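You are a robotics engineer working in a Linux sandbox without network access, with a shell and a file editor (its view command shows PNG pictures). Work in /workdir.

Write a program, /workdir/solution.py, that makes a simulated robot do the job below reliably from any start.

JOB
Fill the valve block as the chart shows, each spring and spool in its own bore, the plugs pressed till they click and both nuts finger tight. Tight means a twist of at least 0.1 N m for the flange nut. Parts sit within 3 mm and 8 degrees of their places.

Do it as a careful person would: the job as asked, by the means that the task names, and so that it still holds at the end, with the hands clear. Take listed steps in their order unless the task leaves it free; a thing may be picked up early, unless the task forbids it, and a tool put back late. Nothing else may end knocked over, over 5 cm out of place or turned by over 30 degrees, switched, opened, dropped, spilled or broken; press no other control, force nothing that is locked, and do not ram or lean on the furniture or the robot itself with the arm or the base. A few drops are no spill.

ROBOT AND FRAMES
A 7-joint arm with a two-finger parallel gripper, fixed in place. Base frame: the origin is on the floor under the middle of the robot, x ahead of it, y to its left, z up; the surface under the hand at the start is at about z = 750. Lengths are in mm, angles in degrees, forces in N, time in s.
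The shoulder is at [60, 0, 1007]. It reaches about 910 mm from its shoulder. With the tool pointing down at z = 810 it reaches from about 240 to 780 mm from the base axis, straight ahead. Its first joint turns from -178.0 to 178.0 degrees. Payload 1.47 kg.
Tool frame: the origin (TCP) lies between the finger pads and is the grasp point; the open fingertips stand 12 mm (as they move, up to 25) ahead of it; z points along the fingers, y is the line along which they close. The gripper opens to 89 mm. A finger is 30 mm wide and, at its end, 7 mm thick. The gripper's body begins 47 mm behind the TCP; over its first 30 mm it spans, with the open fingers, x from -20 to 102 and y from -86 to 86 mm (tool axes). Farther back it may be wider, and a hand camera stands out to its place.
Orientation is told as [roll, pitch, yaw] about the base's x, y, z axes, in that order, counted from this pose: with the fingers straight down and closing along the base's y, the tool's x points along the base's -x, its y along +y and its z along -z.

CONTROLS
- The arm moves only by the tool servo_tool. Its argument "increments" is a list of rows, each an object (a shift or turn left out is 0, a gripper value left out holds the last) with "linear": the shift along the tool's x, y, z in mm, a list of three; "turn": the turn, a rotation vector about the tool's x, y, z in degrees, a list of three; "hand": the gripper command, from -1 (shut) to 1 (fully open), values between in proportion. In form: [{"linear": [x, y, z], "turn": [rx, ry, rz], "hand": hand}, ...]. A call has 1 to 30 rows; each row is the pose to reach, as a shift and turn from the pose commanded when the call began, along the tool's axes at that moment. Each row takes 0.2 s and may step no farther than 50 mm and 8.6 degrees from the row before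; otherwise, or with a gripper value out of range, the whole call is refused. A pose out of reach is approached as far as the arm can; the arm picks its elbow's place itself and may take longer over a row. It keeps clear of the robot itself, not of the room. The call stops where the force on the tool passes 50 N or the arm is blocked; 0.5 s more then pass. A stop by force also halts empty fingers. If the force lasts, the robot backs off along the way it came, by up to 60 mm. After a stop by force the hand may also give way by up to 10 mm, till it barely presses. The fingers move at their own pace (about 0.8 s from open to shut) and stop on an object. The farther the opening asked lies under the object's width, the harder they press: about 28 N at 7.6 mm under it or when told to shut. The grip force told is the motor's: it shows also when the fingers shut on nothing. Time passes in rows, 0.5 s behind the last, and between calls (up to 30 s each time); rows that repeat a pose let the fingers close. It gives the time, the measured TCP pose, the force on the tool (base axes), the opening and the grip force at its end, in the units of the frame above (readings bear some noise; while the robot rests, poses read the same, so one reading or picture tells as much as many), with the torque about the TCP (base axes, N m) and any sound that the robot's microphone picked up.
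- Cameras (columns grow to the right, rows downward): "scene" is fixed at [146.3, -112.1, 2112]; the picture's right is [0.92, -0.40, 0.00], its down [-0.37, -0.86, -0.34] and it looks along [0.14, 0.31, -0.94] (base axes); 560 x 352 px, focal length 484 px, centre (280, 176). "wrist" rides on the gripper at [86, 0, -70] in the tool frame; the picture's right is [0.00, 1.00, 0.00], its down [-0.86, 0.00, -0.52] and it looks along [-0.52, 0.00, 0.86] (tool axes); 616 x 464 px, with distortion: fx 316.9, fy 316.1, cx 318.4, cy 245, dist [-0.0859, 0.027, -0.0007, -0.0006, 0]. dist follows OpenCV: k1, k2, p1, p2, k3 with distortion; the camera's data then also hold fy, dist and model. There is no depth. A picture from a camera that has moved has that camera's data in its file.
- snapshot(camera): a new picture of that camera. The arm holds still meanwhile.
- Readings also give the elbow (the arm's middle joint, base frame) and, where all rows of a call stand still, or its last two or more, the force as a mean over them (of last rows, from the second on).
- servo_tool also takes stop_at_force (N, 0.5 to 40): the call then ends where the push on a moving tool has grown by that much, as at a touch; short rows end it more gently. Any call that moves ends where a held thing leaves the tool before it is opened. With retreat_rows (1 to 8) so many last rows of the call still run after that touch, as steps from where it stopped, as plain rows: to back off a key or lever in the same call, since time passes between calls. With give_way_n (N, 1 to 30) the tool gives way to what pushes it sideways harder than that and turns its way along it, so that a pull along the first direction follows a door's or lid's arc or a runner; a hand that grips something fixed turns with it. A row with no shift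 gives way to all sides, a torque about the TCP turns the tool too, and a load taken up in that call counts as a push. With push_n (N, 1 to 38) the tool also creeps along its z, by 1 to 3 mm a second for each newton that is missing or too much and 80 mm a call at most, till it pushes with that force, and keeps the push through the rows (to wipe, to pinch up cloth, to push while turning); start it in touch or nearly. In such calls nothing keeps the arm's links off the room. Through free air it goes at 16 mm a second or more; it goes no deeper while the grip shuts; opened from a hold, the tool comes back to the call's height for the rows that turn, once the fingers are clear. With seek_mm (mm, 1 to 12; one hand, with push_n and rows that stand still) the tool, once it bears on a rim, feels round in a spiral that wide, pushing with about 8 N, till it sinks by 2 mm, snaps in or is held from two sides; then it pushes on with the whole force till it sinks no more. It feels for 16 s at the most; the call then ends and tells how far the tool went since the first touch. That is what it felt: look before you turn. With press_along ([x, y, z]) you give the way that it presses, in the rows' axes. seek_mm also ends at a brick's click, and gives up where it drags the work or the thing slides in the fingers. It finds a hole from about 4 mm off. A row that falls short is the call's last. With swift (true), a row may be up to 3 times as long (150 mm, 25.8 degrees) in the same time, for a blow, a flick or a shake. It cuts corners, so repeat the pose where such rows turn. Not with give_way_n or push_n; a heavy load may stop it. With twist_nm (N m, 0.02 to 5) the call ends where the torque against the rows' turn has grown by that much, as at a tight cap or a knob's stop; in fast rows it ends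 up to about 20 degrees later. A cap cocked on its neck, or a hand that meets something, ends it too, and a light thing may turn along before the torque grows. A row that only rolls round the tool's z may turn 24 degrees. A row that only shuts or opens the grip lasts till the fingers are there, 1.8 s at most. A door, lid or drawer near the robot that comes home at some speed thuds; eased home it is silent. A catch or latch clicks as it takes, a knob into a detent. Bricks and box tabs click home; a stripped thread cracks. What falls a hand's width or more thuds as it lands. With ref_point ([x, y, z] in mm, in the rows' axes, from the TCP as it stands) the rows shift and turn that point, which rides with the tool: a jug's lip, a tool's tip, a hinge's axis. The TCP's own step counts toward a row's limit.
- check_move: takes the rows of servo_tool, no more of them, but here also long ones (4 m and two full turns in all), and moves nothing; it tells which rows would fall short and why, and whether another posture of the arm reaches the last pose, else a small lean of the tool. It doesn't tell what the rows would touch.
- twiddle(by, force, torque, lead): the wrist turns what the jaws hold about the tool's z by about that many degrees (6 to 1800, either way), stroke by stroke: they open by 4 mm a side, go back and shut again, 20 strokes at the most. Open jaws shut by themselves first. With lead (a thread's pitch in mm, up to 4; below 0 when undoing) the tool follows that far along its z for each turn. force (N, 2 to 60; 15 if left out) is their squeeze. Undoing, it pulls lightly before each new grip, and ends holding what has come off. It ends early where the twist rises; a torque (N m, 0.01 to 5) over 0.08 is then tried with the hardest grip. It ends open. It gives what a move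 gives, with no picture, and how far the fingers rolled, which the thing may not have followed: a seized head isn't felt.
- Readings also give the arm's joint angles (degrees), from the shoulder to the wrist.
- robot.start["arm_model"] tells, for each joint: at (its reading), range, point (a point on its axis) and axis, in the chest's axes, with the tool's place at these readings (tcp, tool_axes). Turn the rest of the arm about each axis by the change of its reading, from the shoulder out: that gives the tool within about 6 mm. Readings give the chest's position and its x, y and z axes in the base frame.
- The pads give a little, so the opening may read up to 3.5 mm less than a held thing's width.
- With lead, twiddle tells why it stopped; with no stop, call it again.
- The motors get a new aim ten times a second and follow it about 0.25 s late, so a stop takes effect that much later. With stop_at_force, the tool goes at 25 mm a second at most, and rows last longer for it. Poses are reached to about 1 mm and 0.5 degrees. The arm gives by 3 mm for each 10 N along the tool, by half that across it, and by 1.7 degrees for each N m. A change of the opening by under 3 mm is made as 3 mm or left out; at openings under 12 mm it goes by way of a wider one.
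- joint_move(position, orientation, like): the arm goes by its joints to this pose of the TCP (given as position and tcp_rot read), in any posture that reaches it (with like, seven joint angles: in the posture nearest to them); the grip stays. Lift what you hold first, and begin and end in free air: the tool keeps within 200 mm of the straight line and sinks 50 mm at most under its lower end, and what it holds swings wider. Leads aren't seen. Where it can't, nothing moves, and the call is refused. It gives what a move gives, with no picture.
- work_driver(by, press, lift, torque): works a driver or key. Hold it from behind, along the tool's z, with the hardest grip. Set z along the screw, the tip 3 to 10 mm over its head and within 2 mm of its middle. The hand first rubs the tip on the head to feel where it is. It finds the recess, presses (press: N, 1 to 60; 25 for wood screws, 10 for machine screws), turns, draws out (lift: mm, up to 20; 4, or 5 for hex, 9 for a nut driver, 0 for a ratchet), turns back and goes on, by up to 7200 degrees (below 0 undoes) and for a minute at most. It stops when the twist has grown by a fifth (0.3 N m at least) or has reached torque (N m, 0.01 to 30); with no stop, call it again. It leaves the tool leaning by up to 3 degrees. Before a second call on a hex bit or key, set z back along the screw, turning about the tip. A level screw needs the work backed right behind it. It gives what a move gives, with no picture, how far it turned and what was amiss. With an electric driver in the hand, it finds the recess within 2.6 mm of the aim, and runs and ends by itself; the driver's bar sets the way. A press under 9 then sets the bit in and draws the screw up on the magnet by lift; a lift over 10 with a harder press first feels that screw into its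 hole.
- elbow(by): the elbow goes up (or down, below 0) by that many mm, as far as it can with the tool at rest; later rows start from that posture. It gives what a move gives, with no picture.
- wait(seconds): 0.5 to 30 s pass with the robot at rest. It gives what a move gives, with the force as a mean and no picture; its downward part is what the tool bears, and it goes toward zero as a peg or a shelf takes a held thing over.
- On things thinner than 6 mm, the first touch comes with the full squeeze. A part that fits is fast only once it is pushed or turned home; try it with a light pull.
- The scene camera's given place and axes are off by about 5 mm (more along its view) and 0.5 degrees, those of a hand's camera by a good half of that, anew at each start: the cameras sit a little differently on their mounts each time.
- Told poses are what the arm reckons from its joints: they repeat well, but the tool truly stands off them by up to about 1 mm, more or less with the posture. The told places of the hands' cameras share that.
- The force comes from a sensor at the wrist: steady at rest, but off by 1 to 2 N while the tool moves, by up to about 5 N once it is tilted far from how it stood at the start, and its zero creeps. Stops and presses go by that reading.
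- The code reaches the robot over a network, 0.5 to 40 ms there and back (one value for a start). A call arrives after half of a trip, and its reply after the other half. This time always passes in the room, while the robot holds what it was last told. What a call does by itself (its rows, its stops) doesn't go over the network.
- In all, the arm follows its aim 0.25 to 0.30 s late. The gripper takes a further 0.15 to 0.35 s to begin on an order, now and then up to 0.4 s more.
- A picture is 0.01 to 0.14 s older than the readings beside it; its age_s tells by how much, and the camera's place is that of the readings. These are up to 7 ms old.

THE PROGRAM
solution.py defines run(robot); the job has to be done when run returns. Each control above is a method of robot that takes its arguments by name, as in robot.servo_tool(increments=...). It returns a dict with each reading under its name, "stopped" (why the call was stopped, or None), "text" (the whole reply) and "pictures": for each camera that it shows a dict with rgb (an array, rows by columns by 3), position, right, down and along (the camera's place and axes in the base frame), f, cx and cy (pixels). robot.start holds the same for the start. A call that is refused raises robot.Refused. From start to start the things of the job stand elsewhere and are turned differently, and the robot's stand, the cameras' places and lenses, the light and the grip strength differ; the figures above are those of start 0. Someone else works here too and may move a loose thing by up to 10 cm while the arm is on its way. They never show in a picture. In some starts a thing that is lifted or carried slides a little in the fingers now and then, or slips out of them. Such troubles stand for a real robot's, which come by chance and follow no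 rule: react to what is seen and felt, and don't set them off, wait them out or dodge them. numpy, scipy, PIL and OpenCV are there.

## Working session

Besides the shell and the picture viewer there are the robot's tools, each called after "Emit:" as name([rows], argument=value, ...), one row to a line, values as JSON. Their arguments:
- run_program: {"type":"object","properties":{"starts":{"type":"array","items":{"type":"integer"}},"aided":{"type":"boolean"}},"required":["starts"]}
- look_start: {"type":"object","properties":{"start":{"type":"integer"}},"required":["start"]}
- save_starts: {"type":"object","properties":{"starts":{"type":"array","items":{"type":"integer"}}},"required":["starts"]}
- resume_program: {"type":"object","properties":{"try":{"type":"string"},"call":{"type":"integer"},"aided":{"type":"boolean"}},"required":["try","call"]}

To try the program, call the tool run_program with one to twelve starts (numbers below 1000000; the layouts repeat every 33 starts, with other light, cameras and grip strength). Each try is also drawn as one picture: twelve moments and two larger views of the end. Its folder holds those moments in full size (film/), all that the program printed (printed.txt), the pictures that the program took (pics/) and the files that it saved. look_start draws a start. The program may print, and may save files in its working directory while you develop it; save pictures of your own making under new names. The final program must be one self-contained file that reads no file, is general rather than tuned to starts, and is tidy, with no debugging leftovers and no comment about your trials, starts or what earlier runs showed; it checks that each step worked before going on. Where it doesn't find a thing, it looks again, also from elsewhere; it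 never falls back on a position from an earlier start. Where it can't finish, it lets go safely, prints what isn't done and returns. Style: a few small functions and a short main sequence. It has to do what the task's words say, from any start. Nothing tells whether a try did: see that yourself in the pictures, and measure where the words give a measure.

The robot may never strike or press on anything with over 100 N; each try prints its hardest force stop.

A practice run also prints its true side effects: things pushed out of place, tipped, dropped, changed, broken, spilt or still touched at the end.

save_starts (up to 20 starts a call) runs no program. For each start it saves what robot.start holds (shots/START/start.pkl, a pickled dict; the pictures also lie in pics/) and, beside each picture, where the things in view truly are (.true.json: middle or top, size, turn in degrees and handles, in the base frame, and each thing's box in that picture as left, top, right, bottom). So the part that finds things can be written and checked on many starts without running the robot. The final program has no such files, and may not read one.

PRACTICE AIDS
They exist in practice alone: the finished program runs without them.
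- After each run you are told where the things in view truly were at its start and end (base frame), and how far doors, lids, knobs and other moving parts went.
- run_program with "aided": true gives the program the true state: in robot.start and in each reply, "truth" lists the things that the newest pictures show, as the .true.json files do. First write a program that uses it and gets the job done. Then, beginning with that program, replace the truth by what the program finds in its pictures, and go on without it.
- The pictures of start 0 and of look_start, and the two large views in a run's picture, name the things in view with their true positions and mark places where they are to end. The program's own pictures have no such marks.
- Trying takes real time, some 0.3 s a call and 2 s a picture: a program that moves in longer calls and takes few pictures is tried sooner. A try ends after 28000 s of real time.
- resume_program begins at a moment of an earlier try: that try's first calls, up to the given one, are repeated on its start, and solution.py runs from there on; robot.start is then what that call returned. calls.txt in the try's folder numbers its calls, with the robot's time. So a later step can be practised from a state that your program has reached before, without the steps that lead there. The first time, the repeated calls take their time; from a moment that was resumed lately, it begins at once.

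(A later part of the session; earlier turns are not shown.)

```bash
cd /workdir && cat src/a_view.py src/b_block.py src/c_arm.py
```

```text
# ---------------------------------------------------------------- pictures

HUES = {"purple": (282, 30, 0.3), "blue": (224, 14, 0.45), "green": (136, 32, 0.3),
        "yellow": (48, 20, 0.2), "red": (1, 13, 0.45)}


def read(image, pixels):
    return cv2.remap(image, pixels.astype(np.float32), None, cv2.INTER_LINEAR)


class View:
    """A picture with its camera and, for the wrist's, the tool's pose and opening."""

    def __init__(self, picture, tool=None, gap=None):
        self.rgb, self.tool, self.gap = np.ascontiguousarray(picture["rgb"]), tool, gap
        self.camera = Pose(np.array(picture["position"], float),
                           np.array([picture["right"], picture["down"], picture["along"]], float).T)
        self.lens = np.array([[picture["f"], 0.0, picture["cx"]],
                              [0.0, picture.get("fy", picture["f"]), picture["cy"]], [0.0, 0.0, 1.0]])
        self.dist = np.array(picture.get("dist", np.zeros(5)), float)

    def remounted(self, error):
        """This view with its camera shifted and turned in its own axes, and then raised."""
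        view = copy.copy(self)
        view.camera = Pose(self.camera.out(error[:3]) + error[6] * UP, self.camera.axes @ turn(error[3:6]))
        return view

    def pixels(self, points):
        q = self.camera.into(points)
        depth = np.maximum(q[..., 2], 1e-3)
        x, y = np.clip(q[..., 0] / depth, -3, 3), np.clip(q[..., 1] / depth, -3, 3)
        k1, k2, p1, p2, k3 = self.dist
        r2 = x * x + y * y
        gain = 1 + r2 * (k1 + r2 * (k2 + r2 * k3))
        u = x * gain + 2 * p1 * x * y + p2 * (r2 + 2 * x * x)
        v = y * gain + 2 * p2 * x * y + p1 * (r2 + 2 * y * y)
        return np.stack([self.lens[0, 0] * u + self.lens[0, 2], self.lens[1, 1] * v + self.lens[1, 2]], -1)

    def sample(self, image, points):
        """An image of this view's size, read where a table of points appears."""
        return read(image, self.pixels(points))

    def mask(self, solids):
        """The pixels that convex solids, each given by its corners, cover."""
        mask = np.zeros(self.rgb.shape[:2], np.uint8)
        for corners in solids:
            cv2.fillConvexPoly(mask, cv2.convexHull((self.pixels(corners) * 8).astype(np.int32)), 1, shift=3)
        return mask

    @cached_property
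    def clear(self):
        """One where the fingers don't hide the room, else zero."""
        fingers = self.mask([self.tool.out(grid(*box)) for box in finger_boxes(self.gap)])
        return 1 - cv2.dilate(fingers, np.ones((3, 3))).astype(np.float32)

    @cached_property
    def edges(self):
        """Each pixel's edge as a vector at twice its angle, about one long whatever its contrast."""
        smooth = cv2.GaussianBlur(self.rgb.astype(np.float32), (0, 0), 0.8)
        dy, dx = np.gradient(smooth, axis=(0, 1))
        xx, yy, xy = (dx * dx).sum(2), (dy * dy).sum(2), (dx * dy).sum(2)
        level = 2.5 * cv2.GaussianBlur(xx + yy, (0, 0), 2.0) + 4.0 * np.median(xx + yy)
        return np.dstack([xx - yy, 2 * xy]) * (self.clear / level)[..., None]

    @cached_property
    def colours(self):
        """How much each pixel looks like each of the parts' colours, from zero to one."""
        smooth = cv2.GaussianBlur(self.rgb, (0, 0), 0.8)
        hue, purity, light = cv2.split(cv2.cvtColor(smooth.astype(np.float32), cv2.COLOR_RGB2HSV))
        around = cv2.medianBlur(smooth.max(2), 81) + 1.0
        maps = {name: ramp(abs(wrap(hue - middle)), spread, 0.6 * spread) * ramp(purity, least, least + 0.2)
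                * ramp(light, 20, 40) for name, (middle, spread, least) in HUES.items()}
        maps["white"] = ramp(purity, 0.25, 0.15) * ramp(light / np.minimum(around, 165.0), 1.15, 1.5)
        maps["vivid"] = ramp(purity, 0.38, 0.48) * ramp(light, 30, 50)
        # Blackened steel is no darker than the bench, but a little more violet.
        violet = np.log(cv2.GaussianBlur(smooth.astype(np.float32), (0, 0), 1.2) + 8.0) @ [0.5, -1.0, 0.5]
        bench = np.median(violet[(self.clear > 0) & (purity < 0.4) & (light <= np.median(light) + 20)])
        maps["black"] = ramp(violet - bench, 0.025, 0.055) * ramp(purity, 0.42, 0.3) * ramp(light, 230, 190)
        return {name: (image * self.clear).astype(np.float32) for name, image in maps.items()}


def plane(frame, xs, ys, z=0.0):
    """A grid of points in a frame, rows along its y."""
    x, y = np.meshgrid(xs, ys)
    return frame.out(np.stack([x, y, np.full_like(x, z, float)], -1))


def match_pattern(image, pattern, angles):
    """The best score of a pattern in an image, with its angle and its middle's column and row."""
    grain = np.random.default_rng(0).normal(0, 6, image.shape).astype(np.float32)
    best = (-1.0, 0.0, None)
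    for angle in angles:
        spin = cv2.getRotationMatrix2D((image.shape[1] / 2, image.shape[0] / 2), angle, 1.0)
        spun = cv2.warpAffine(image.astype(np.float32), spin, image.shape[::-1]) + grain
        _, score, _, corner = cv2.minMaxLoc(cv2.matchTemplate(spun, pattern, cv2.TM_CCOEFF_NORMED))
        if score > best[0]:
            middle = np.add(corner, (np.array(pattern.shape[::-1]) - 1) / 2)
            best = (score, angle, cv2.invertAffineTransform(spin) @ [*middle, 1.0])
    return best


# ---------------------------------------------------------------- the valve block

BLOCK_HALF = np.array([92.3, 22.4])
BLOCK_HEIGHT = 84.0
BORE_X = (-54.0, -18.0, 18.0, 54.0)
BORE_MOUTH = 10.2
STUD_X = (-80.0, 80.0)
PILLAR_HEIGHT, STUD_HEIGHT = 12.0, 25.0


def spot_block(view):
    """The rough frame of the block's top, x along the bores and y away from the robot, or None."""
    ticks = np.arange(-900.0, 900.0, 2.0)
    level = Pose(UP * (TABLE_Z + BLOCK_HEIGHT), np.eye(3))
    grey = view.sample(cv2.blur(view.rgb.min(2), (2, 2)), plane(level, ticks, ticks))
    x, y = np.meshgrid(np.arange(-100, 101, 2.0), np.arange(-28, 29, 2.0))
    face = (abs(x) < BLOCK_HALF[0]) & (abs(y) < BLOCK_HALF[1])
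    holes = np.min([np.hypot(x - b, y) for b in BORE_X], 0) < BORE_MOUTH
    pattern = cv2.blur((face & ~holes).astype(np.float32), (3, 3))
    score, angle, middle = match_pattern(grey, pattern, np.arange(0.0, 180.0, 3.0))
    if score < 0.72:
        return None
    block = Pose(level.out([*(ticks[0] + 2.0 * middle), 0.0]), turn(UP * angle))
    return block if block.axes[:, 1] @ (block.at - SHOULDER) > 0 else block.turned(UP * 180.0)


def block_outline():
    """Points on the edges of the top face and of the bores, with normals toward the dark side."""
    edges = [((x, s * BLOCK_HALF[1], 0), (0, s, 0)) for x in range(-88, 89, 4) for s in (-1, 1)]
    edges += [((s * BLOCK_HALF[0], y, 0), (s, 0, 0)) for y in (-20, -18, -16, 16, 18, 20) for s in (-1, 1)]
    edges += [((x, 0, 0) + BORE_MOUTH * heading(a), -heading(a)) for x in BORE_X for a in range(0, 360, 15)]
    return np.array(edges, float).transpose(1, 0, 2)


def find_edges(view, points, normals, reach):
    """Where the picture darkens most across level edges: pixels, normals and which of them count."""
    grey = cv2.GaussianBlur(view.rgb.astype(np.float32).mean(2), (0, 0), 0.7)
    at = view.pixels(points)
    along = unit(view.pixels(points + 0.1 * np.cross(normals, UP)) - at)
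    across = view.pixels(points + 0.1 * normals) - at
    across = unit(across - along * np.sum(across * along, 1, keepdims=True))
    steps = np.arange(-reach, reach + 0.1, 0.2)
    probe = at[:, None] + steps[:, None] * across[:, None]
    fall = -np.gradient(map_coordinates(grey, [probe[..., 1], probe[..., 0]], mode="nearest"), 0.2, axis=1)
    peak = fall.argmax(1)
    good = (fall.max(1) > 10.0) & (peak > 0) & (peak < len(steps) - 1)
    good &= view.sample(view.clear, points[None])[0] > 0.99
    return at + steps[peak, None] * across, across, good


def fit_block(views, block, free_mount=False, reaches=(8, 4, 2, 2)):
    """Refines the block's frame, and the camera's mounting error; also gives the share of edges that fit."""
    points, normals = block_outline()
    firmness = np.array([0.1, 0.1, 0.1, 1.0, 1.0, 1.0, 0.1]) * (1 if free_mount else 1000)

    def frame(x):
        return Pose(block.at + [x[0], x[1], 0.0], turn(UP * x[2]) @ block.axes)

    def misfit(x):
        model = frame(x).out(points + x[3] * normals)
        errors = [np.sum((view.remounted(x[4:]).pixels(model) - at) * across, 1)[good]
                  for view, (at, across, good) in zip(views, edges)]
        return np.concatenate(errors + [x[3:4], x[4:] * firmness])

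    x = np.zeros(11)
    for reach in reaches:
        edges = [find_edges(view.remounted(x[4:]), frame(x).out(points), normals @ frame(x).axes.T, reach)
                 for view in views]
        x = least_squares(misfit, x, loss="soft_l1", f_scale=0.3).x
    return frame(x), x[4:], np.sum(abs(misfit(x)[:-8]) < 1.0) / (len(points) * len(views))


# ---------------------------------------------------------------- the arm

FULL_STRETCH = 645.0
HOME_RADIUS, HOME_HEIGHT = 360.0, 1100.0


def stretch(at, axes):
    """How far the wrist centre is from the shoulder at these TCP places; endless where the arm is in its own way."""
    flange = at - 247.0 * axes[:, 2] - SHOULDER
    along = flange @ axes[:, 2]
    aside = np.sqrt(np.maximum(np.sum(flange ** 2, -1) - along ** 2, 0.0))
    cramped = (np.linalg.norm(flange[..., :2], axis=-1) < 150.0) | (np.linalg.norm(flange, axis=-1) < 240.0)
    return np.where(cramped, np.inf, np.hypot(along, aside - 76.0))


def roll_share(pose):
    """How much of the last joint's range a pose may use up."""
    q = to_polar(pose)
    return (abs(q[5]) + 0.7 * abs(q[3])) / 168.0


def can_reach(pose):
    return stretch(pose.at, pose.axes) < FULL_STRETCH and roll_share(pose) < 1.0


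def drawn_in(pose):
    """The pose, moved toward the shoulder if it is out of reach."""
    while FULL_STRETCH < stretch(pose.at, pose.axes) < np.inf:
        pose = pose.shifted(-heading(bearing(pose.at - SHOULDER)))
    return pose


class Arm:
    """The robot, moved by absolute tool poses."""

    def __init__(self, robot):
        self.robot = robot
        self.mount_error, self.height_error, self.clicks = np.zeros(7), 0.0, 0
        self.note(robot.start)

    @property
    def pose(self):
        spin = Rotation.from_euler("xyz", self.reading["tcp_rot"], degrees=True).as_matrix()
        return Pose(self.reading["position"] - self.height_error * UP, spin @ TOOL_DOWN)

    @property
    def gap(self):
        return self.reading["finger_gap"]

    def call(self, control, **arguments):
        try:
            reading = getattr(self.robot, control)(**arguments)
        except self.robot.Refused as refusal:
            raise Trouble(f"a move was refused ({refusal})") from refusal
        self.clicks += "snap" in str(reading.get("heard"))
        return reading

    def rows(self, poses):
        return [{"linear": self.aim.into(p.at).tolist(), "turn": rotvec(self.aim.axes.T @ p.axes).tolist()}
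                for p in poses]

    def note(self, reading):
        """Takes over the reply of a call after which only the readings tell where the tool is."""
        self.reading = reading
        self.aim, self.doubt = self.pose, 1.0
        return reading

    def follow(self, poses, gap=None, **options):
        """Runs through the poses, one to a row. Tells whether it got to the last."""
        for first in range(0, len(poses), 30):
            rows = self.rows(poses[first:first + 30])
            if gap is not None:
                rows = [dict(row, hand=float(np.clip(2 * gap / OPEN - 1, -1, 1))) for row in rows]
            reading = self.call("servo_tool", increments=rows, **options)
            if reading["stopped"] or "out of reach" in reading["text"]:
                self.note(reading)
                return False
            self.reading, goal = reading, poses[first + len(rows) - 1]
            self.doubt += 0.005 + (0.003 * np.linalg.norm(goal.at - self.aim.at)) ** 2
            trust = self.doubt / (self.doubt + 0.1)
            self.doubt *= 1.0 - trust
            twist = rotvec(self.pose.axes @ goal.axes.T)
            twist *= 1.0 if np.linalg.norm(twist) > 0.7 else 0.3
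            self.aim = Pose(goal.at + trust * (self.pose.at - goal.at), turn(twist) @ goal.axes)
        return True

    def can_follow(self, poses):
        some = poses[::-(len(poses) // 30 + 1)][::-1]
        return "every row is in reach" in self.call("check_move", increments=self.rows(some))["text"]

    @property
    def contorted(self):
        return abs(self.reading["joint angles"][2]) > 75.0 or abs(self.reading["joint angles"][4]) > 120.0

    def raise_elbow(self):
        """Keeps the elbow from creeping sideways, as it does over many turns of the hand."""
        swivel = np.prod(np.sin(np.radians(self.reading["joint angles"][1:3])))
        if abs(swivel) > 0.2 and not self.contorted:
            self.note(self.call("elbow", by=300))

    def unwind(self, roll):
        """Goes by the joints to the plain posture at home, from high up near it, by the first way that is granted."""
        angle = self.polar()[1]
        for rise, turned in grid((0.0, 60.0), (roll, 0.0, 90.0, -90.0)):
            home = from_polar([HOME_RADIUS, angle, HOME_HEIGHT + rise, 0.0, 0.0, turned])
            spin = Rotation.from_matrix(home.axes @ TOOL_DOWN).as_euler("xyz", degrees=True)
            if np.linalg.norm(self.aim.at - home.at) < 120.0:
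                with contextlib.suppress(Trouble):
                    self.note(self.call("joint_move", position=home.at.tolist(), orientation=spin.tolist(),
                                        like=[angle, -20.0, 0.0, 110.0, 0.0, 90.0, -turned]))
                    return

    def polar(self):
        """The aim's polar numbers, the roll counted the way that the last joint is wound."""
        q = to_polar(self.aim)
        wound = self.reading["joint angles"][6]
        if abs(q[5]) > 110.0 and q[5] * wound > 0:
            q[5] -= 360.0 * np.sign(q[5])
        return q

    def grip(self, gap):
        self.follow([self.aim] * 4, gap=gap)

    def press(self, force, **options):
        """Pushes straight down on what the tool touches."""
        down = (-UP @ self.aim.axes).tolist()
        self.note(self.call("servo_tool", increments=[{}] * 15, push_n=force, press_along=down, **options))

    def look(self):
        self.reading = self.call("wait", seconds=0.5)
        picture = self.call("snapshot", camera="wrist")["pictures"]["wrist"]
        return View(picture, self.pose, self.gap).remounted(self.mount_error)

    def look_from(self, pose):
        """A picture from a pose that is reached through free air."""
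        self.raise_elbow()
        self.follow(arc(self.polar(), to_polar(pose)))
        return self.look()


def arc(start, end, per_row=1):
    """Tool poses, so many to a row, that go round the shoulder between two sets of polar numbers."""
    change = end - start
    length = np.linalg.norm(change[:3] * [1.0, np.radians(max(start[0], end[0])), 1.0])
    spin = abs(change[1] + change[5]) + np.linalg.norm(change[3:5]) + abs(change[1]) * 0.5
    count = (int(max(length / 40.0, spin / 8.0)) + 1) * per_row
    return [drawn_in(from_polar(start + change * t)) for t in np.arange(1, count + 1) / count]


def camera_pose(target, distance, camera_side, slant=0.0):
    """The tool pose whose camera sees the target from this far, slanting in from its side."""
    axes = tool_axes(camera_side, CAMERA_SLANT - slant)
    along = turn([0.0, -CAMERA_SLANT, 0.0]) @ UP
    return Pose(target - axes @ (CAMERA_AT + distance * along), axes)
```

```bash
cd /workdir && cat src/d_parts.py src/e_bench.py src/f_find.py
```

```text
# ---------------------------------------------------------------- the parts

RING = heading(np.arange(0.0, 360.0, 15.0))


@dataclass(frozen=True)
class Round:
    """A kind of turned part: the length and diameter of each step, from its lower end up."""
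    name: str
    colour: str
    steps: tuple
    hole: float = 0.0

    @cached_property
    def sections(self):
        """Each step's lower end, upper end and radius, counted from the part's middle."""
        lengths, diameters = np.array(self.steps, float).T
        ends = np.cumsum(lengths) - lengths.sum() / 2
        return np.c_[ends - lengths, ends, diameters / 2]

    @property
    def length(self):
        return 2 * self.sections[-1, 1]

    @property
    def width(self):
        """The diameter by which it is held."""
        return self.steps[-1][1]

    @cached_property
    def solids(self):
        return [np.vstack([r * RING + low * UP, r * RING + high * UP]) for low, high, r in self.sections]

    def contains(self, points):
        radius = np.interp(points[..., 2], self.sections[:, :2].ravel(), self.sections[:, 2].repeat(2), 0, 0)
        return np.hypot(points[..., 0], points[..., 1]) < radius - 0.1

    def edges(self, eye):
        """Points on its rims and flanks as an eye sees them, and the piece of edge that each stands for."""
        side, around = unit(np.cross(UP, eye + 1e-6)), np.cross(UP, RING) * 2 * np.pi / len(RING)
        rims = [(z, r) for low, high, r in self.sections for z in (low, high)]
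        rims += [(z, self.hole / 2) for z in (-self.length / 2, self.length / 2) if self.hole]
        points, pieces = [r * RING + z * UP for z, r in rims], [r * around for z, r in rims]
        for (low, high, r), sign in itertools.product(self.sections, (-1, 1)):
            ticks = np.linspace(low, high, 2 * int((high - low) / 2.5) + 3)[1::2]
            points.append(sign * r * side + np.outer(ticks, UP))
            pieces.append(np.tile(UP * (high - low) / len(ticks), (len(ticks), 1)))
        return np.vstack(points), np.vstack(pieces)


@dataclass(frozen=True)
class Slab:
    """A kind of square part: its length counts upward, its span along its x, and it is held by its width."""
    name: str
    colour: str
    length: float
    width: float
    span: float
    hole: float = 0.0

    @cached_property
    def sections(self):
        return np.array([[-self.length, self.length, self.width]]) / 2

    @cached_property
    def solids(self):
        return [grid(np.linspace(-0.5, 0.5, 25), (-0.5, 0.5), (-0.5, 0.5)) * [self.span, self.width, self.length]]

    def contains(self, points):
        return np.all(abs(points) < self.solids[0].max(0) - 0.1, -1)

    def edges(self, eye):
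        edges = [((x, y, 0), (4, 0, 0)) for x in range(-88, 89, 8) for y in (-self.width / 2, self.width / 2)]
        edges += [((x, y, 0), (0, 6, 0)) for x in (-self.span / 2, self.span / 2) for y in range(-6, 7, 3)]
        edges += [((x, 0, 0) + self.hole / 2 * way, np.cross(UP, way) * 3) for x in STUD_X for way in RING]
        points, pieces = np.array(edges, float).transpose(1, 0, 2)
        return points + UP * self.length / 2 * np.sign(eye[2]), pieces


def spring(colour, diameter, length):
    return Round(colour + " spring", colour, ((length, diameter),), diameter - 3.0)


def spool(name, colour, diameter, lengths):
    """A spool from the lengths of its nose and then of its lands and grooves in turn."""
    return Round(name + " spool", colour, tuple(zip(lengths, itertools.cycle((diameter - 5.0, diameter)))))


# What the chart shows for bores 1 to 4.
SPRINGS = (spring("purple", 13.6, 22), spring("blue", 16.8, 26), spring("yellow", 12.0, 20), spring("green", 15.2, 24))
SPOOLS = (spool("gold", "yellow", 14.4, (5, 8.5, 16.5, 13)), spool("silver", "white", 17.6, (5, 6, 8, 4.7, 4.3, 11)),
          spool("red", "red", 12.8, (5, 9, 17.4, 13.6)), spool("black", "black", 16.0, (5, 6.5, 8.5, 4.7, 4.8, 11.5)))
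PLUG = Round("bore plug", "white", ((8, 20), (12, 24)), 4.5)
NUT = Round("flange nut", "yellow", ((2, 17), (9, 13.6)), 7.5)
BAR = Slab("retaining bar", "black", 5.0, 26.0, 188.0, 11.0)
PARTS = (*SPRINGS, *SPOOLS, *[PLUG] * len(BORE_X), BAR, *[NUT] * len(STUD_X))


@dataclass(eq=False)
class Part:
    """A part somewhere, its pose's z toward the end that belongs on top."""
    kind: object
    pose: Pose
    score: float = 0.0

    @property
    def axis(self):
        return self.pose.axes[:, 2]

    @property
    def solids(self):
        return [self.pose.out(solid) for solid in self.kind.solids]

    @property
    def points(self):
        return np.vstack(self.solids)

    def shifted(self, by):
        return Part(self.kind, self.pose.shifted(by))

    def outline(self, eye):
        """Its edges that an eye sees: points, pieces of edge and, on the silhouette, short steps inward."""
        eye = self.pose.into(eye)
        points, pieces = self.kind.edges(eye)
        sight = np.geomspace(0.3, 45.0, 14)[:, None] * unit(eye - points)[:, None]
        seen = ~self.kind.contains(points[:, None] + sight).any(1)
        points, pieces, sight = points[seen], pieces[seen], np.hstack([sight[seen], -sight[seen]])
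        across = max(1.2, np.linalg.norm(eye) / 140.0) * unit(np.cross(pieces, eye - points))
        left, right = (self.kind.contains((points + s * across)[:, None] + sight).any(1) for s in (1, -1))
        inward = across * (1.0 * left - right)[:, None]
        return self.pose.out(points), pieces @ self.pose.axes.T, inward @ self.pose.axes.T


# ---------------------------------------------------------------- the bench as a map of heights

# The station's boxes and its neighbours' charts in the block's frame: middle, half size and height.
FIXTURES = [(0, 0, 118, 31, 6), (0, 0, *BLOCK_HALF, BLOCK_HEIGHT), (0, 0, 98, 16, 38),
            (-220, -75, 100, 16, 4), (-220, -75, 84, 16, 20), (-220, -150, 100, 16, 4), (-220, -150, 84, 16, 10),
            (225, -75, 80, 22.5, 3), (165, -75, 3, 18, 12), (285, -75, 3, 18, 12),
            (-640, 360, 85, 120, 320), (630, 290, 85, 190, 320)]
# Its bolt heads, pillars and studs: middle, radius and height.
POSTS = ([(x, y, 6, 11) for x in (-106, 106) for y in (-21, 21)] + [(x, 0, 5, 32) for x in (-98, 98)]
         + [(x, y, 5, 8) for x in (-312, -128) for y in (-75, -150)]
         + [(x, 0, 11, BLOCK_HEIGHT + PILLAR_HEIGHT) for x in STUD_X]
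         + [(x, 0, 4, BLOCK_HEIGHT + STUD_HEIGHT) for x in STUD_X])
BENCH_FRONT = -250.0
MAP_X, MAP_Y = np.arange(-700.0, 700.0), np.arange(-320.0, 480.0)


def disc(radius):
    return cv2.getStructuringElement(cv2.MORPH_ELLIPSE, (2 * radius + 1, 2 * radius + 1))


class Relief:
    """The height of the highest thing over each square millimetre round the block."""

    def __init__(self, block, heights=None):
        self.block = block
        self.heights = np.full((len(MAP_Y), len(MAP_X)), TABLE_Z, np.float32) if heights is None else heights

    def cells(self, points):
        return np.rint(self.block.into(points)[..., :2] - [MAP_X[0], MAP_Y[0]]).astype(np.int32)

    def under(self, points):
        cells = self.cells(points)
        return self.heights[cells[..., 1].clip(0, len(MAP_Y) - 1), cells[..., 0].clip(0, len(MAP_X) - 1)]

    def headroom(self, points):
        return np.min(points[..., 2] - self.under(points), -1)

    def plus(self, solids):
        """This relief with convex solids added, each given by its corners."""
        heights = self.heights.copy()
        for corners in solids:
            top = cv2.fillConvexPoly(np.zeros_like(heights), cv2.convexHull(self.cells(corners)), corners[:, 2].max())
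            np.maximum(heights, top, out=heights)
        return Relief(self.block, heights)

    @lru_cache(8)
    def widened(self, by):
        return Relief(self.block, cv2.dilate(self.heights, disc(by)))

    def hides(self, points, eye):
        sight = points[:, None] + np.geomspace(6.0, 120.0, 14)[:, None] * unit(eye - points)[:, None]
        return self.headroom(sight) < -2.0


def station_relief(block):
    foot = block.shifted(UP * (TABLE_Z - block.at[2]))
    boxes = [grid((x - dx, x + dx), (y - dy, y + dy), [h]) for x, y, dx, dy, h in FIXTURES]
    posts = [r * RING + [x, y, h] for x, y, r, h in POSTS]
    return Relief(block).plus([foot.out(corners) for corners in boxes + posts])


def mosaic(views, block, images, height):
    """The least that any view's image shows over each cell of the map, at a height over the bench."""
    points = plane(block, MAP_X[::2], MAP_Y[::2], height - BLOCK_HEIGHT)
    layers = [np.where(view.sample(view.clear, points) > 0.99, view.sample(image, points), np.inf)
              for view, image in zip(views, images)]
    return np.nan_to_num(np.min(layers, 0), posinf=0.0).astype(np.float32)


def chart_solids(views, block):
    """The chart's stand and leaning board, found by the bright strip along its front."""
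    bright = mosaic(views, block, [cv2.morphologyEx(v.rgb.min(2), cv2.MORPH_CLOSE, disc(6)) for v in views], 3.0)
    x, y = np.meshgrid(np.arange(-240, 241, 2.0), np.arange(-30, 31, 2.0))
    strip = ((abs(x) < 210) & (y > 0)).astype(np.float32)
    score, angle, middle = match_pattern(bright, strip, np.arange(-40.0, 40.0))
    if score < 0.7:
        raise Trouble("the chart's stand was not found")
    front = Pose(block.out([*(2.0 * middle + [MAP_X[0], MAP_Y[0]]), -BLOCK_HEIGHT]), block.axes @ turn(UP * angle))
    return [front.out(grid((-213, 213), (y - 3, 200), [min(62 + 1.73 * y, 318)])) for y in range(0, 156, 5)]


def clutter_solids(views, known):
    """Generous prisms round whatever else stands on the bench and is wider than a part."""
    odd = [cv2.morphologyEx(v.colours["vivid"] + v.colours["white"], cv2.MORPH_CLOSE, disc(3)) for v in views]
    spots = cv2.resize(mosaic(views, known.block, odd, 12.0), known.heights.shape[::-1]) > 0.4
    spots &= (known.widened(10).heights == TABLE_Z) & (MAP_Y > BENCH_FRONT + 15)[:, None]
    spots = cv2.morphologyEx(spots.astype(np.uint8), cv2.MORPH_OPEN, np.ones((27, 27)))
    lines = cv2.findContours(cv2.dilate(spots, disc(5)), cv2.RETR_EXTERNAL, cv2.CHAIN_APPROX_SIMPLE)[0]
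    corners = [line[:, 0] + [MAP_X[0], MAP_Y[0]] for line in lines]
    return [known.block.out(np.c_[xy, np.full(len(xy), 45.0 - BLOCK_HEIGHT)]) for xy in corners]


# ---------------------------------------------------------------- finding parts

LIKELY, SURE = 0.33, 0.55
UPRIGHT, TOPPLED, LEANING = (0,), (90, 180), (25, 55, 125, 155)


def fit_scores(part, views, relief, shifts):
    """How well the part's edges and colour agree with the pictures, for each of some shifts of the part."""
    edges, colour, edge_length, rim_length = np.zeros(len(shifts)), np.zeros(len(shifts)), 40.0, 25.0
    for view in views:
        points, pieces, inward = part.outline(view.camera.at)
        seen = view.sample(view.clear, points[None])[0] * ~relief.hides(points, view.camera.at) > 0.5
        if not seen.any():
            continue
        points, pieces, inward = points[seen], pieces[seen], inward[seen]
        dx, dy = (view.pixels(points + pieces / 2) - view.pixels(points - pieces / 2)).T
        step = view.pixels(points + inward) - view.pixels(points)
        length = np.hypot(dx, dy) + 1e-6
        pixels, image = view.pixels(points + shifts[:, None]), view.colours[part.kind.colour]
        edges += np.einsum("nkc,kc->n", read(view.edges, pixels), np.c_[dy * dy - dx * dx, -2 * dx * dy] / length[:, None])
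        colour += ((read(image, pixels + step) - read(image, pixels - step)) * read(view.clear, pixels - step)) @ length
        edge_length, rim_length = edge_length + length.sum(), rim_length + length @ inward.any(1)
    return edges / edge_length + 0.5 * colour / rim_length


def best_shift(part, views, relief, shifts):
    scores = fit_scores(part, views, relief, shifts)
    return Part(part.kind, part.pose.shifted(shifts[scores.argmax()]), scores.max())


def best(parts):
    return max(parts, key=lambda part: part.score)


def refine(part, views, relief, steps=(1.2, 0.6, 0.3)):
    """Moves the part, and turns it unless it is round and upright, till its outline fits best."""
    for step in steps:
        near = grid(*[(-step, 0.0, step)] * 3)
        part = best_shift(part, views, relief, grid(*[step * np.arange(-2, 3)] * 3))
        if part.kind is BAR or abs(part.axis[2]) < 0.99:
            angle = step * (0.5 if part.kind is BAR else 3.0)
            for way in [UP] if part.kind is BAR else [UP, unit(np.cross(UP, part.axis))]:
                part = best(best_shift(Part(part.kind, part.pose.turned(way * angle * n)), views, relief, near)
                            for n in range(-2, 3))
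    return part


def resting(kind, at, axes, relief):
    """A part set down at a place on what is under most of it."""
    part = Part(kind, Pose(at, axes))
    under = np.median(relief.under(at + np.outer(np.linspace(-0.3, 0.3, 7) * kind.length, part.axis)))
    return Part(kind, part.pose.shifted(UP * (under - part.points[:, 2].min())))


def nudged(part, views, relief):
    """The part at the same height, where the pictures show it."""
    for step in (0.6, 0.15):
        part = best_shift(part, views, relief, grid(*[step * np.arange(-4, 5)] * 2, [0.0]))
    return part


def settled(part, views, relief):
    """The part standing or lying flat on what bears it, unless the pictures clearly show otherwise."""
    level = unit(part.axis * (UP if abs(part.axis[2]) > 0.7 else 1 - UP))
    flat = resting(part.kind, part.pose.at, turn(swing(part.axis, level)) @ part.pose.axes, relief)
    flat, part = nudged(flat, views, relief), nudged(part, views, relief)
    return flat if flat.score > part.score - 0.12 else part


def postures(kind, pitches):
    """A part's axes when it is tipped from upright by these angles, to any side."""
    pitches = [pitch for pitch in pitches if pitch <= 90 or kind not in SPRINGS]
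    return [turn(UP * yaw) @ turn([0.0, pitch, 0.0]) for pitch in pitches
            for yaw in np.arange(0.0, 360.0, 15.0 if pitch == 90 else 30.0 if pitch % 180 else 360.0)]


def nearest_views(views, at, count=4):
    seeing = [view for view in views if view.sample(view.clear, at[None, None])[0, 0] > 0.5]
    return sorted(seeing, key=lambda view: np.linalg.norm(view.camera.at - at))[:count]


def borne(part, relief):
    """The part with its score lowered if it seems afloat, or sunk in something."""
    points = part.points
    afloat = min(abs(points[:, 2].min() - relief.under(points)).min(), abs(relief.headroom(points)), 8.0)
    sunk = np.mean(relief.under(points) > points[:, 2] + 4.0)
    beyond = relief.block.into(part.pose.at)[1] < BENCH_FRONT
    return replace(part, score=part.score - 0.004 * afloat ** 2 - sunk - beyond)


def fit_part(kind, at, views, relief, pitches):
    """The best fit of a kind of part near a place, tipped by about one of these angles."""
    views = nearest_views(views, at)
    shifts = grid(*[np.linspace(-12.0, 12.0, 13)] * 2, [0.0])
    fits = [best_shift(resting(kind, at, axes, relief), views, relief, shifts) for axes in postures(kind, pitches)]
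    fits.sort(key=lambda fit: -fit.score)
    return best(borne(refine(fit, views, relief, (1.2, 0.6)), relief) for fit in fits[:3])


def colour_spots(kind, views, relief, height):
    """The places at a height over the bench where the views agree most on a small spot of the kind's colour."""
    points = plane(relief.block, MAP_X[::2], MAP_Y[::2], height - BLOCK_HEIGHT)
    body = relief.block.out(grid((-94, 94), (-24, 24), (-BLOCK_HEIGHT, 6)))
    total, weight = 0.0, 0.3
    for view in views:
        clear = view.clear * (1 - view.mask([body]))
        total, weight = total + view.sample(view.colours[kind.colour] * clear, points), weight + view.sample(clear, points)
    spots = cv2.GaussianBlur(total / weight, (0, 0), 2.0) - cv2.GaussianBlur(total / weight, (0, 0), 8.0)
    spots *= (relief.heights[::2, ::2] < TABLE_Z + 40) & (MAP_Y[::2] > BENCH_FRONT)[:, None] & (abs(MAP_X[::2]) < 560)
    peaks = (spots == cv2.dilate(spots, disc(5))) & (spots > 0.04)
    return points[peaks][np.argsort(-spots[peaks])[:10]]


def overlap(a, b):
    """Whether two parts would be in each other's way, seen from above."""
    hulls = [cv2.convexHull((p.points + 2.0 * unit(p.pose.at - p.points))[:, :2].astype(np.float32)) for p in (a, b)]
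    return cv2.intersectConvexConvex(*hulls)[0] > 0


def assign(fits, wanted, known):
    """One fit for as many wanted kinds as possible, each at a place of its own, with the best scores in all."""
    sites = []
    for fit in sorted(fits, key=lambda part: -part.score):
        if fit.score > LIKELY and not any(overlap(fit, part) for part in known):
            site = next((site for site in sites if overlap(fit, site[0])), None)
            sites.append([fit]) if site is None else site.append(fit)
    table = [[next((fit for fit in site if fit.kind is kind), None) for site in sites] for kind in wanted]
    gains = [[fit.score - LIKELY if fit else 0.0 for fit in row] for row in table]
    return [table[i][j] for i, j in zip(*linear_sum_assignment(gains, maximize=True)) if table[i][j]]


def lacking(wanted, parts):
    return list((Counter(wanted) - Counter(part.kind for part in parts)).elements())


def find_parts(wanted, views, relief, known, scenery):
    """Those of the wanted round parts that the views show beside the known parts and the scenery."""
    fits, sure = [], []
    for pitches in (UPRIGHT, TOPPLED, LEANING):
        for kind in dict.fromkeys(lacking(wanted, sure)):
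            spots = colour_spots(kind, views, relief, {UPRIGHT: kind.length - 2, TOPPLED: kind.width / 2}.get(pitches, 15.0))
            fits += itertools.filterfalse(scenery, (fit_part(kind, at, views, relief, pitches) for at in spots if all(
                np.linalg.norm((at - part.pose.at)[:2]) > 12.0 for part in known + sure)))
        found = assign(fits, wanted, known)
        sure = [part for part in found if part.score > SURE]
    return found


def find_on_block(kind, views, relief):
    """The best fit of a kind of part anywhere on the block's top."""
    spots = relief.block.out(grid(np.arange(-84.0, 85.0, 21.0), (-10.0, 10.0), [0.0]))
    return best(fit_part(kind, at, views, relief, pitches) for at in spots for pitches in (UPRIGHT, TOPPLED))


def fit_bar(views, relief, height):
    """The best fit of the bar to the longest strip of its colour at about a height over the bench."""
    x, y = np.meshgrid(np.arange(-104, 105, 2.0), np.arange(-22, 23, 2.0))
    strip = ((abs(x) < BAR.span / 2) & (abs(y) < BAR.width / 2)).astype(np.float32)
    image = mosaic(views, relief.block, [view.colours[BAR.colour] for view in views], height + BAR.length / 2)
    _, angle, middle = match_pattern(np.pad(200 * image, ((150, 150), (0, 0))), strip, np.arange(0.0, 180.0, 3.0))
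    at = relief.block.out([*(2.0 * (middle - [0, 150]) + [MAP_X[0], MAP_Y[0]]), height - BLOCK_HEIGHT])
    bar = Part(BAR, Pose(at, relief.block.axes @ turn(UP * angle)))
    return refine(bar, nearest_views(views, at), relief, (2.0, 1.2, 0.6))


def find_bar(views, relief):
    """The bar, on its stand, on the bench or on the block, or None."""
    fits = (fit_bar(views, relief, height) for height in (14.5, 2.5, BLOCK_HEIGHT + 15.0))
    return next((bar for bar in fits if bar.score > SURE), None)
```

```bash
cd /workdir && cat src/g_plan.py src/h_cell.py
```

```text
# ---------------------------------------------------------------- planning grips, looks and ways

MOST_LEAN = 56.0
BERTH = 10


@dataclass
class Move:
    """A way to take a part to a goal: its pose in the tool's frame, and the camera's side at either end."""
    part: Part
    goal: Part
    grip: Pose
    pick_side: float
    place_side: float
    cost: float


def sides(part):
    """The bearings that the camera may have while the jaws close level across the part."""
    if part.kind is not BAR and abs(part.axis[2]) < 0.99:
        return bearing(part.axis) + np.array([0.0, 180.0])
    return bearing(part.pose.axes[:, 0]) + np.arange(0.0, 360.0, 180.0 if isinstance(part.kind, Slab) else 15.0)


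def tilt_of(grip):
    """The angle of a held part's axis, from straight back toward the camera."""
    return np.degrees(np.arctan2(grip.axes[0, 2], -grip.axes[2, 2]))


def lean_for(part, tilt, side):
    return wrap(tilt - np.degrees(np.arctan2(part.axis @ heading(side), part.axis[2])))


def hand_at(part, grip, side):
    """The tool pose that has the part in this grip, the camera near this side."""
    side = min(sides(part), key=lambda other: abs(wrap(other - side)))
    axes = tool_axes(side, lean_for(part, tilt_of(grip), side))
    return Pose(part.pose.at - axes @ grip.at, axes)


@lru_cache
def grips(kind, tilt):
    """The part's axes in the tool frame, the places of its middle at which the pads hold it, and their costs."""
    axes, tip = turn([0.0, -tilt, 0.0]) @ TOOL_DOWN, tip_ahead(kind.width)

    def on_pads(points, rim):
        return (abs(points[..., 0]) < PAD_HALF - 1.5 - rim) & (points[..., 2] < tip - rim) & (points[..., 2] > tip - 26)

    middles = grid(np.arange(-30.0, 31.0, 2.0), [0.0], tip + np.arange(-24.0, 22.0))
    lands = np.concatenate([np.arange(a + 0.25, b, 0.5) for a, b, r in kind.sections if 2 * r == kind.width])
    line = middles[:, None] + np.outer(lands, axes[:, 2])
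    touch = on_pads(line, 0.0)
    contact = touch.sum(1) * 0.5
    aside = abs(np.sum(line[..., 0] * touch, 1)) / np.maximum(touch.sum(1), 1)
    skin = np.vstack(kind.solids)
    fouled = on_pads(middles[:, None] + skin[abs(skin[:, 1]) > kind.width / 2 + 0.3] @ axes.T, -0.9).any(1)
    good = (contact >= min(6.0, 0.55 * kind.length)) & ~fouled
    costs = 0.25 * np.maximum(min(12.0, len(lands) * 0.5 - 2.0) - contact, 0.0) + 0.05 * aside + 0.02 * middles[:, 2]
    return axes, middles[good], costs[good] - 0.02 * middles[:, 2].min()


def lean_cost(lean):
    return 0.035 * abs(lean) + 0.01 * max(-lean, 0.0) if abs(lean) < MOST_LEAN else np.inf


def hand_costs(part, tilt, middles, relief):
    """For each grip, the least cost of having the hand round the part, and the camera's side for that."""
    table = np.full((len(sides(part)), len(middles)), np.inf)
    for row, side in zip(table, sides(part)):
        lean = lean_for(part, tilt, side)
        axes = tool_axes(side, lean)
        roll = roll_share(Pose(part.pose.at, axes))
        if abs(lean) < MOST_LEAN and roll < 1.0:
            at = part.pose.at - middles @ axes.T
            span = np.maximum(stretch(at, axes), stretch(at + 10.0 * UP, axes))
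            row[:] = lean_cost(lean) + 0.5 * roll ** 2 + np.interp(span, [600, 630, FULL_STRETCH], [0, 0.5, 2], right=np.inf)
            offsets, index = np.unique(np.rint((at - part.pose.at) @ heading(side)), return_inverse=True)
            hands = (part.pose.at + np.outer(offsets, heading(side)))[:, None] + hand_points(part.kind.width + PLAY) @ axes.T
            for berth, cost in ((1, np.inf), (3, 1.5), (7, 0.4)):
                room = relief.widened(berth).headroom(hands)[index] + at[:, 2] - part.pose.at[2]
                row += np.where(room < 1.8, cost, 0.0)
    return table.min(0), sides(part)[table.argmin(0)]


def plan_move(part, goal, relief, square=False):
    """The cheapest move of a part to a goal, or None. A square grip has the part on the tool's own axis."""
    def least(tilt):
        return sum(min(lean_cost(lean_for(end, tilt, side)) for side in sides(end)) for end in (part, goal))

    move = Move(part, goal, None, 0.0, 0.0, np.inf)
    for tilt in sorted([0.0] if square else np.arange(-180.0, 180.0, 7.5), key=least):
        if least(tilt) >= move.cost:
            break
        axes, middles, costs = grips(part.kind, tilt)
        pick, pick_sides = hand_costs(part, tilt, middles, relief)
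        place, place_sides = hand_costs(goal, tilt, middles, relief)
        costs = costs + pick + place + np.where(square & (middles[:, 0] != 0.0), np.inf, 0.0)
        i = costs.argmin()
        if costs[i] < move.cost:
            move = Move(part, goal, Pose(middles[i], axes), pick_sides[i], place_sides[i], costs[i])
    return move if move.grip else None


def first_move(part, goals, relief, square=False):
    """The move to the first of the goals that has one, or None. A lying spring may go in either way up."""
    parts = [part]
    if part.kind in SPRINGS and abs(part.axis[2]) < 0.99:
        parts.append(Part(part.kind, Pose(part.pose.at, part.pose.axes * [1, -1, -1])))
    for goal in goals:
        moves = list(filter(None, (plan_move(each, goal, relief, square) for each in parts)))
        if moves:
            return min(moves, key=lambda move: move.cost)
    return None


def spare_spot(relief):
    """A free and handy spot of the bench."""
    spots = plane(relief.block, np.arange(-360.0, 361.0, 10.0), np.arange(-190.0, -50.0, 10.0), -BLOCK_HEIGHT).reshape(-1, 3)
    free = cv2.distanceTransform((relief.heights == TABLE_Z).astype(np.uint8), cv2.DIST_L2, 3)
    room = np.minimum(free[tuple(relief.cells(spots).T[::-1])], 65.0)
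    return spots[np.argmax(room - 0.1 * abs(np.linalg.norm((spots - SHOULDER)[:, :2], axis=1) - 500.0))]


def spare_places(kind, relief, pitch):
    """The part at a spare spot, tipped so far from upright; a squat one may also be let go a little above it."""
    if kind is BAR:
        return [resting(kind, relief.block.out([225.0, -75.0, 0.0]), relief.block.axes, relief).shifted(9.0 * UP)]
    at, drops = spare_spot(relief), (0.0, 5.0, 10.0, 15.0) if kind.length < kind.width else (0.0,)
    yaws = bearing(SHOULDER - at) + np.array([0.0, 90.0, -90.0] if pitch % 180 else [90.0])
    return [resting(kind, at, turn(UP * yaw) @ turn([0.0, pitch, 0.0]), relief).shifted(drop * UP)
            for drop in drops for yaw in yaws]


def plan_aside(part, relief):
    """A move that takes a part to a spare place, as nearly upright as can be, or None. A toppled part may be
    held by its widest rim, or end to end: plain shapes stand in for it then."""
    kind, rim = part.kind, 2 * part.kind.sections[:, 2].max()
    shape = Part(Round(kind.name, kind.colour, ((kind.length, rim),)), part.pose) if rim > kind.width and part.axis[2] < 0.99 else part
    options = [(shape, pitch) for pitch in ((0,) if kind is BAR else (0, 20, 90, 180) if kind.length < kind.width else (0, 90, 180))]
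    if abs(part.axis[2]) < 0.3:
        across = Pose(part.pose.at, turn(UP * (bearing(part.axis) + 90.0)))
        options.insert(-1, (Part(Slab(kind.name, kind.colour, rim, kind.length, rim), across), 0))
    moves = (first_move(shape, spare_places(shape.kind, relief, pitch), relief) for shape, pitch in options)
    return next(filter(None, moves), None)


def plan_looks(part, relief, gap):
    """Two tool poses from which the camera sees a part close up, well apart and unhidden; none if there is no room."""
    options = []
    nearest = 240.0 if part.kind is BAR else 175.0
    for farther, slant, side in grid((0, 50, 110, 180), (CAMERA_SLANT, 12.0, -10.0), range(-120, 121, 30)):
        pose = camera_pose(part.pose.at, nearest + farther, bearing(part.pose.at - SHOULDER) + side, slant)
        if can_reach(pose) and relief.widened(BERTH).headroom(pose.out(hand_points(gap))) > BERTH + 2:
            eye = pose.out(CAMERA_AT)
            cost = 0.01 * (farther - slant) + 0.002 * abs(side) + 3.0 * relief.hides(part.points, eye).mean()
            options.append((cost, unit(eye - part.pose.at), pose))
    pairs = itertools.combinations_with_replacement(options, 2)
    pair = min(pairs, default=(), key=lambda two: two[0][0] + two[1][0]
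               + 0.05 * max(45.0 - np.linalg.norm(swing(two[0][1], two[1][1])), 0.0))
    return [pose for _, _, pose in pair]


def plan_way(start, end, shape, relief):
    """Rows of poses between two sets of polar numbers on which points of the tool keep a berth from everything."""
    for height, radius in grid((0, 900, 950, 1010, 1100), (1000, 560, 420)):
        up, down = (np.r_[q[:2], max(q[2], height), q[3:]] for q in (start, end))
        corners = [start, up] + [np.r_[min(q[0], radius), q[1:]] for q in (up, down)] + [down, end]
        legs = [(a, b) for a, b in itertools.pairwise(corners) if not np.allclose(a, b)]
        if all(relief.widened(BERTH - 2).headroom(pose.out(shape)) > BERTH - 2 for a, b in legs for pose in arc(a, b, 3)):
            return [pose for a, b in legs for pose in [drawn_in(from_polar(a))] + arc(a, b)]
    raise Trouble("there is no free way for the hand")


# ---------------------------------------------------------------- the work place

# The spots of the bench, in the block's frame, over which the camera takes stock.
STATIONS = np.array([(110, -140), (330, -140), (310, 60), (110, 60), (-90, 60), (-300, 60), (-310, -140), (-110, -140)])


def wide_views(arm):
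    """Pictures in which to look for the block: the scene camera's, then the hand's from high up."""
    yield View(arm.robot.start["pictures"]["scene"])
    for angle in (30.0, -20.0, 80.0, -70.0):
        yield arm.look_from(camera_pose(SHOULDER * [1, 1, 0] + 500.0 * heading(angle) + TABLE_Z * UP, 480.0, angle))


def find_block(arm):
    """The block's frame. The same pictures tell how the wrist camera sits on its mount."""
    radius, angle = arm.polar()[:2]
    arm.follow(arc(arm.polar(), np.array([min(radius, HOME_RADIUS), angle, HOME_HEIGHT, 0.0, 0.0, 0.0])))
    for rough in filter(None, map(spot_block, wide_views(arm))):
        views = [arm.look_from(camera_pose(rough.at, 270.0, bearing(rough.axes[:, 1])))]
        block = spot_block(views[0])
        if block:
            block = fit_block(views, block)[0]
            for side, x in ((0.0, -30.0), (0.0, 70.0), (180.0, 0.0)):
                views.append(arm.look_from(Pose(block.out([x, 0.0, 123.0]), tool_axes(bearing(block.axes[:, 0]) + side))))
            block, error, share = fit_block(views, block, True, (12, 8, 4, 2, 2))
            if share > 0.6:
                arm.mount_error = error
                return block, [view.remounted(error) for view in views]
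    raise Trouble("the valve block was not found")


class Cell:
    """The arm, with what is known of the block, the fixed things round it and the loose parts."""

    def __init__(self, arm):
        self.arm, (self.block, self.block_views) = arm, find_block(arm)
        self.fixed = station_relief(self.block)
        self.wanted = list(PARTS)
        self.loose, self.held, self.move, self.gap = [], None, None, OPEN
        self.surveys, self.first_views, self.first_parts = 0, [], []

    @property
    def back(self):
        """The bearing from the block toward the back of the bench."""
        return bearing(self.block.axes[:, 1])

    def relief(self, without=None):
        return self.fixed.plus([solid for part in self.loose if part is not without for solid in part.solids])

    def shape(self, gap=None):
        """Points on the hand, at its present opening and at another, and on what it holds."""
        hands = [hand_points(g) for g in {self.gap, gap or self.gap}]
        return np.vstack(hands + ([self.held.points] if self.held else []))

    def above(self, pose, least=0.0, shape=None):
        """The lowest pose over this one at which the hand keeps its berth."""
        relief, shape = self.relief().widened(BERTH), self.shape() if shape is None else shape
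        poses = (drawn_in(pose.shifted(UP * lift)) for lift in itertools.count(least, 4.0))
        return next(pose for pose in poses if relief.headroom(pose.out(shape)) > BERTH)

    def plumb(self, goal, step, **options):
        """Moves straight up or down to a pose; tells how far over it the tool ended."""
        drop = self.arm.aim.at[2] - goal.at[2]
        heights = np.linspace(drop, 0.0, int(abs(drop) / step) + 2)
        self.arm.follow([drawn_in(goal.shifted(UP * height)) for height in heights], **options)
        return self.arm.pose.at[2] - goal.at[2]

    def lower(self, goal, force=3.0):
        """Feels its way down to a pose, slowly at the end; tells how far over it the tool ended."""
        near = goal.shifted(UP * min(10.0, self.arm.aim.at[2] - goal.at[2]))
        if self.plumb(near, 5.0, stop_at_force=force) > 1.5:
            return self.arm.pose.at[2] - goal.at[2]
        return self.plumb(goal, 1.5, stop_at_force=force)

    def rise(self, least=0.0, gap=None):
        """Lifts the hand, gently at first, till it keeps its berth at this and another opening."""
        start = self.arm.aim
        lift = self.above(start, least, self.shape(gap)).at[2] - start.at[2]
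        heights = [h for h in (2.0, 5.0, 10.0) if h < lift] + list(np.arange(lift, 10.0, -15.0)[::-1])
        if lift > 0:
            self.arm.follow([drawn_in(start.shifted(UP * height)) for height in heights + [lift]])
        self.check_hold()

    def check_hold(self):
        if self.held and self.arm.gap < 4.0:
            name, self.held = self.held.kind.name, None
            raise Trouble(f"the {name} slipped out of the fingers")

    def way_to(self, goal):
        return plan_way(self.arm.polar(), goal, self.shape(), self.relief())

    def go_home(self):
        self.rise()
        _, angle, _, _, _, roll = self.arm.polar()
        self.arm.follow(self.way_to(np.array([HOME_RADIUS, angle, HOME_HEIGHT, 0.0, 0.0, np.clip(roll, -160, 160)])))
        self.check_hold()

    def travel(self, goal, gap=None):
        """Sets the opening and goes to a pose by a free way, by way of home if the arm is badly wound."""
        arm = self.arm
        if gap and gap != self.gap:
            self.rise(gap=gap)
            arm.grip(gap)
            self.gap = gap
        for _ in range(3):
            self.rise()
            arm.raise_elbow()
            way = self.way_to(to_polar(goal))
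            if (self.held or not arm.contorted) and arm.can_follow(way) and arm.follow(way):
                return self.check_hold()
            self.go_home()
            arm.unwind(to_polar(goal)[5])
        raise Trouble("the hand did not get where it was going")

    def hover(self, pose, least=0.0, gap=None):
        """Goes to a free pose straight over this one."""
        self.travel(self.above(pose, least, hand_points(gap) if gap else None), gap)

    def look_from(self, pose, gap=None):
        self.travel(pose, gap)
        return self.arm.look()

    def look_over(self, pose, least=0.0, gap=None):
        self.hover(pose, least, gap)
        return self.arm.look()

    def feel(self, x, height):
        """Sets the shut fingertips down on the block's middle line; tells how far over a height they ended."""
        pose = Pose(self.block.out([x, 0.0, height + tip_ahead(SHUT)]), tool_axes(self.back))
        self.hover(pose, 40.0 - height, SHUT)
        return self.lower(pose.shifted(-4.0 * UP)) - 4.0

    def calibrate(self):
        """Refines the block's frame and the camera's mounting close up, and the arm's height by a touch."""
        poses = [Pose(self.block.out([x, 0.0, 60.0]), tool_axes(self.back + side))
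                 for side, x in ((-90.0, -40.0), (0.0, -36.0), (0.0, 36.0), (90.0, 40.0))]
        views = [self.look_over(pose) for pose in poses if can_reach(pose)]
        self.block, error, _ = fit_block(self.block_views + views, self.block, True, (4, 2, 2))
        self.arm.mount_error = self.arm.mount_error + error
        error = self.feel(0.0, 0.0)
        if abs(error) > 3.0:
            raise Trouble("the block's top is not where the pictures show it")
        self.arm.height_error = error
        self.arm.note(self.arm.reading)

    def scenery(self, fit):
        """Whether a middling fit is of a thing that was there while all parts of its kind were seen elsewhere."""
        sure = [part for part in self.first_parts if part.score > SURE]
        if fit.score > SURE + 0.1 or fit.kind in lacking(PARTS, sure) or any(overlap(fit, part) for part in self.first_parts):
            return False
        before = fit_scores(fit, nearest_views(self.first_views, fit.pose.at), self.fixed, np.zeros((1, 3)))
        return before[0] > 0.6 * fit.score

    def survey(self, mistaken=()):
        """Looks over the whole bench, from other spots each time, and takes stock of the loose parts."""
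        shift = 40.0 * heading(135.0 * self.surveys)[:2] * (self.surveys > 0)
        spots = self.block.out(np.c_[STATIONS + shift, np.full(len(STATIONS), -BLOCK_HEIGHT)])
        views = [self.look_over(camera_pose(spot, 330.0, self.back), gap=OPEN) for spot in spots]
        if not self.surveys:
            self.fixed = self.fixed.plus(chart_solids(views, self.block))
            self.fixed = self.fixed.plus(clutter_solids(views, self.fixed))
        bars = list(filter(None, [find_bar(views, self.fixed)])) if BAR in self.wanted else []
        kinds = [kind for kind in self.wanted if kind is not BAR]
        self.loose = bars + find_parts(kinds, views, self.fixed, bars + list(mistaken), self.scenery)
        strays = [find_on_block(kind, views, self.fixed) for kind in set(lacking(kinds, self.loose))]
        self.loose += [part for part in strays if part.score > SURE - 0.1]
        if not self.surveys:
            self.first_views, self.first_parts = views, list(self.loose)
        self.surveys += 1
```

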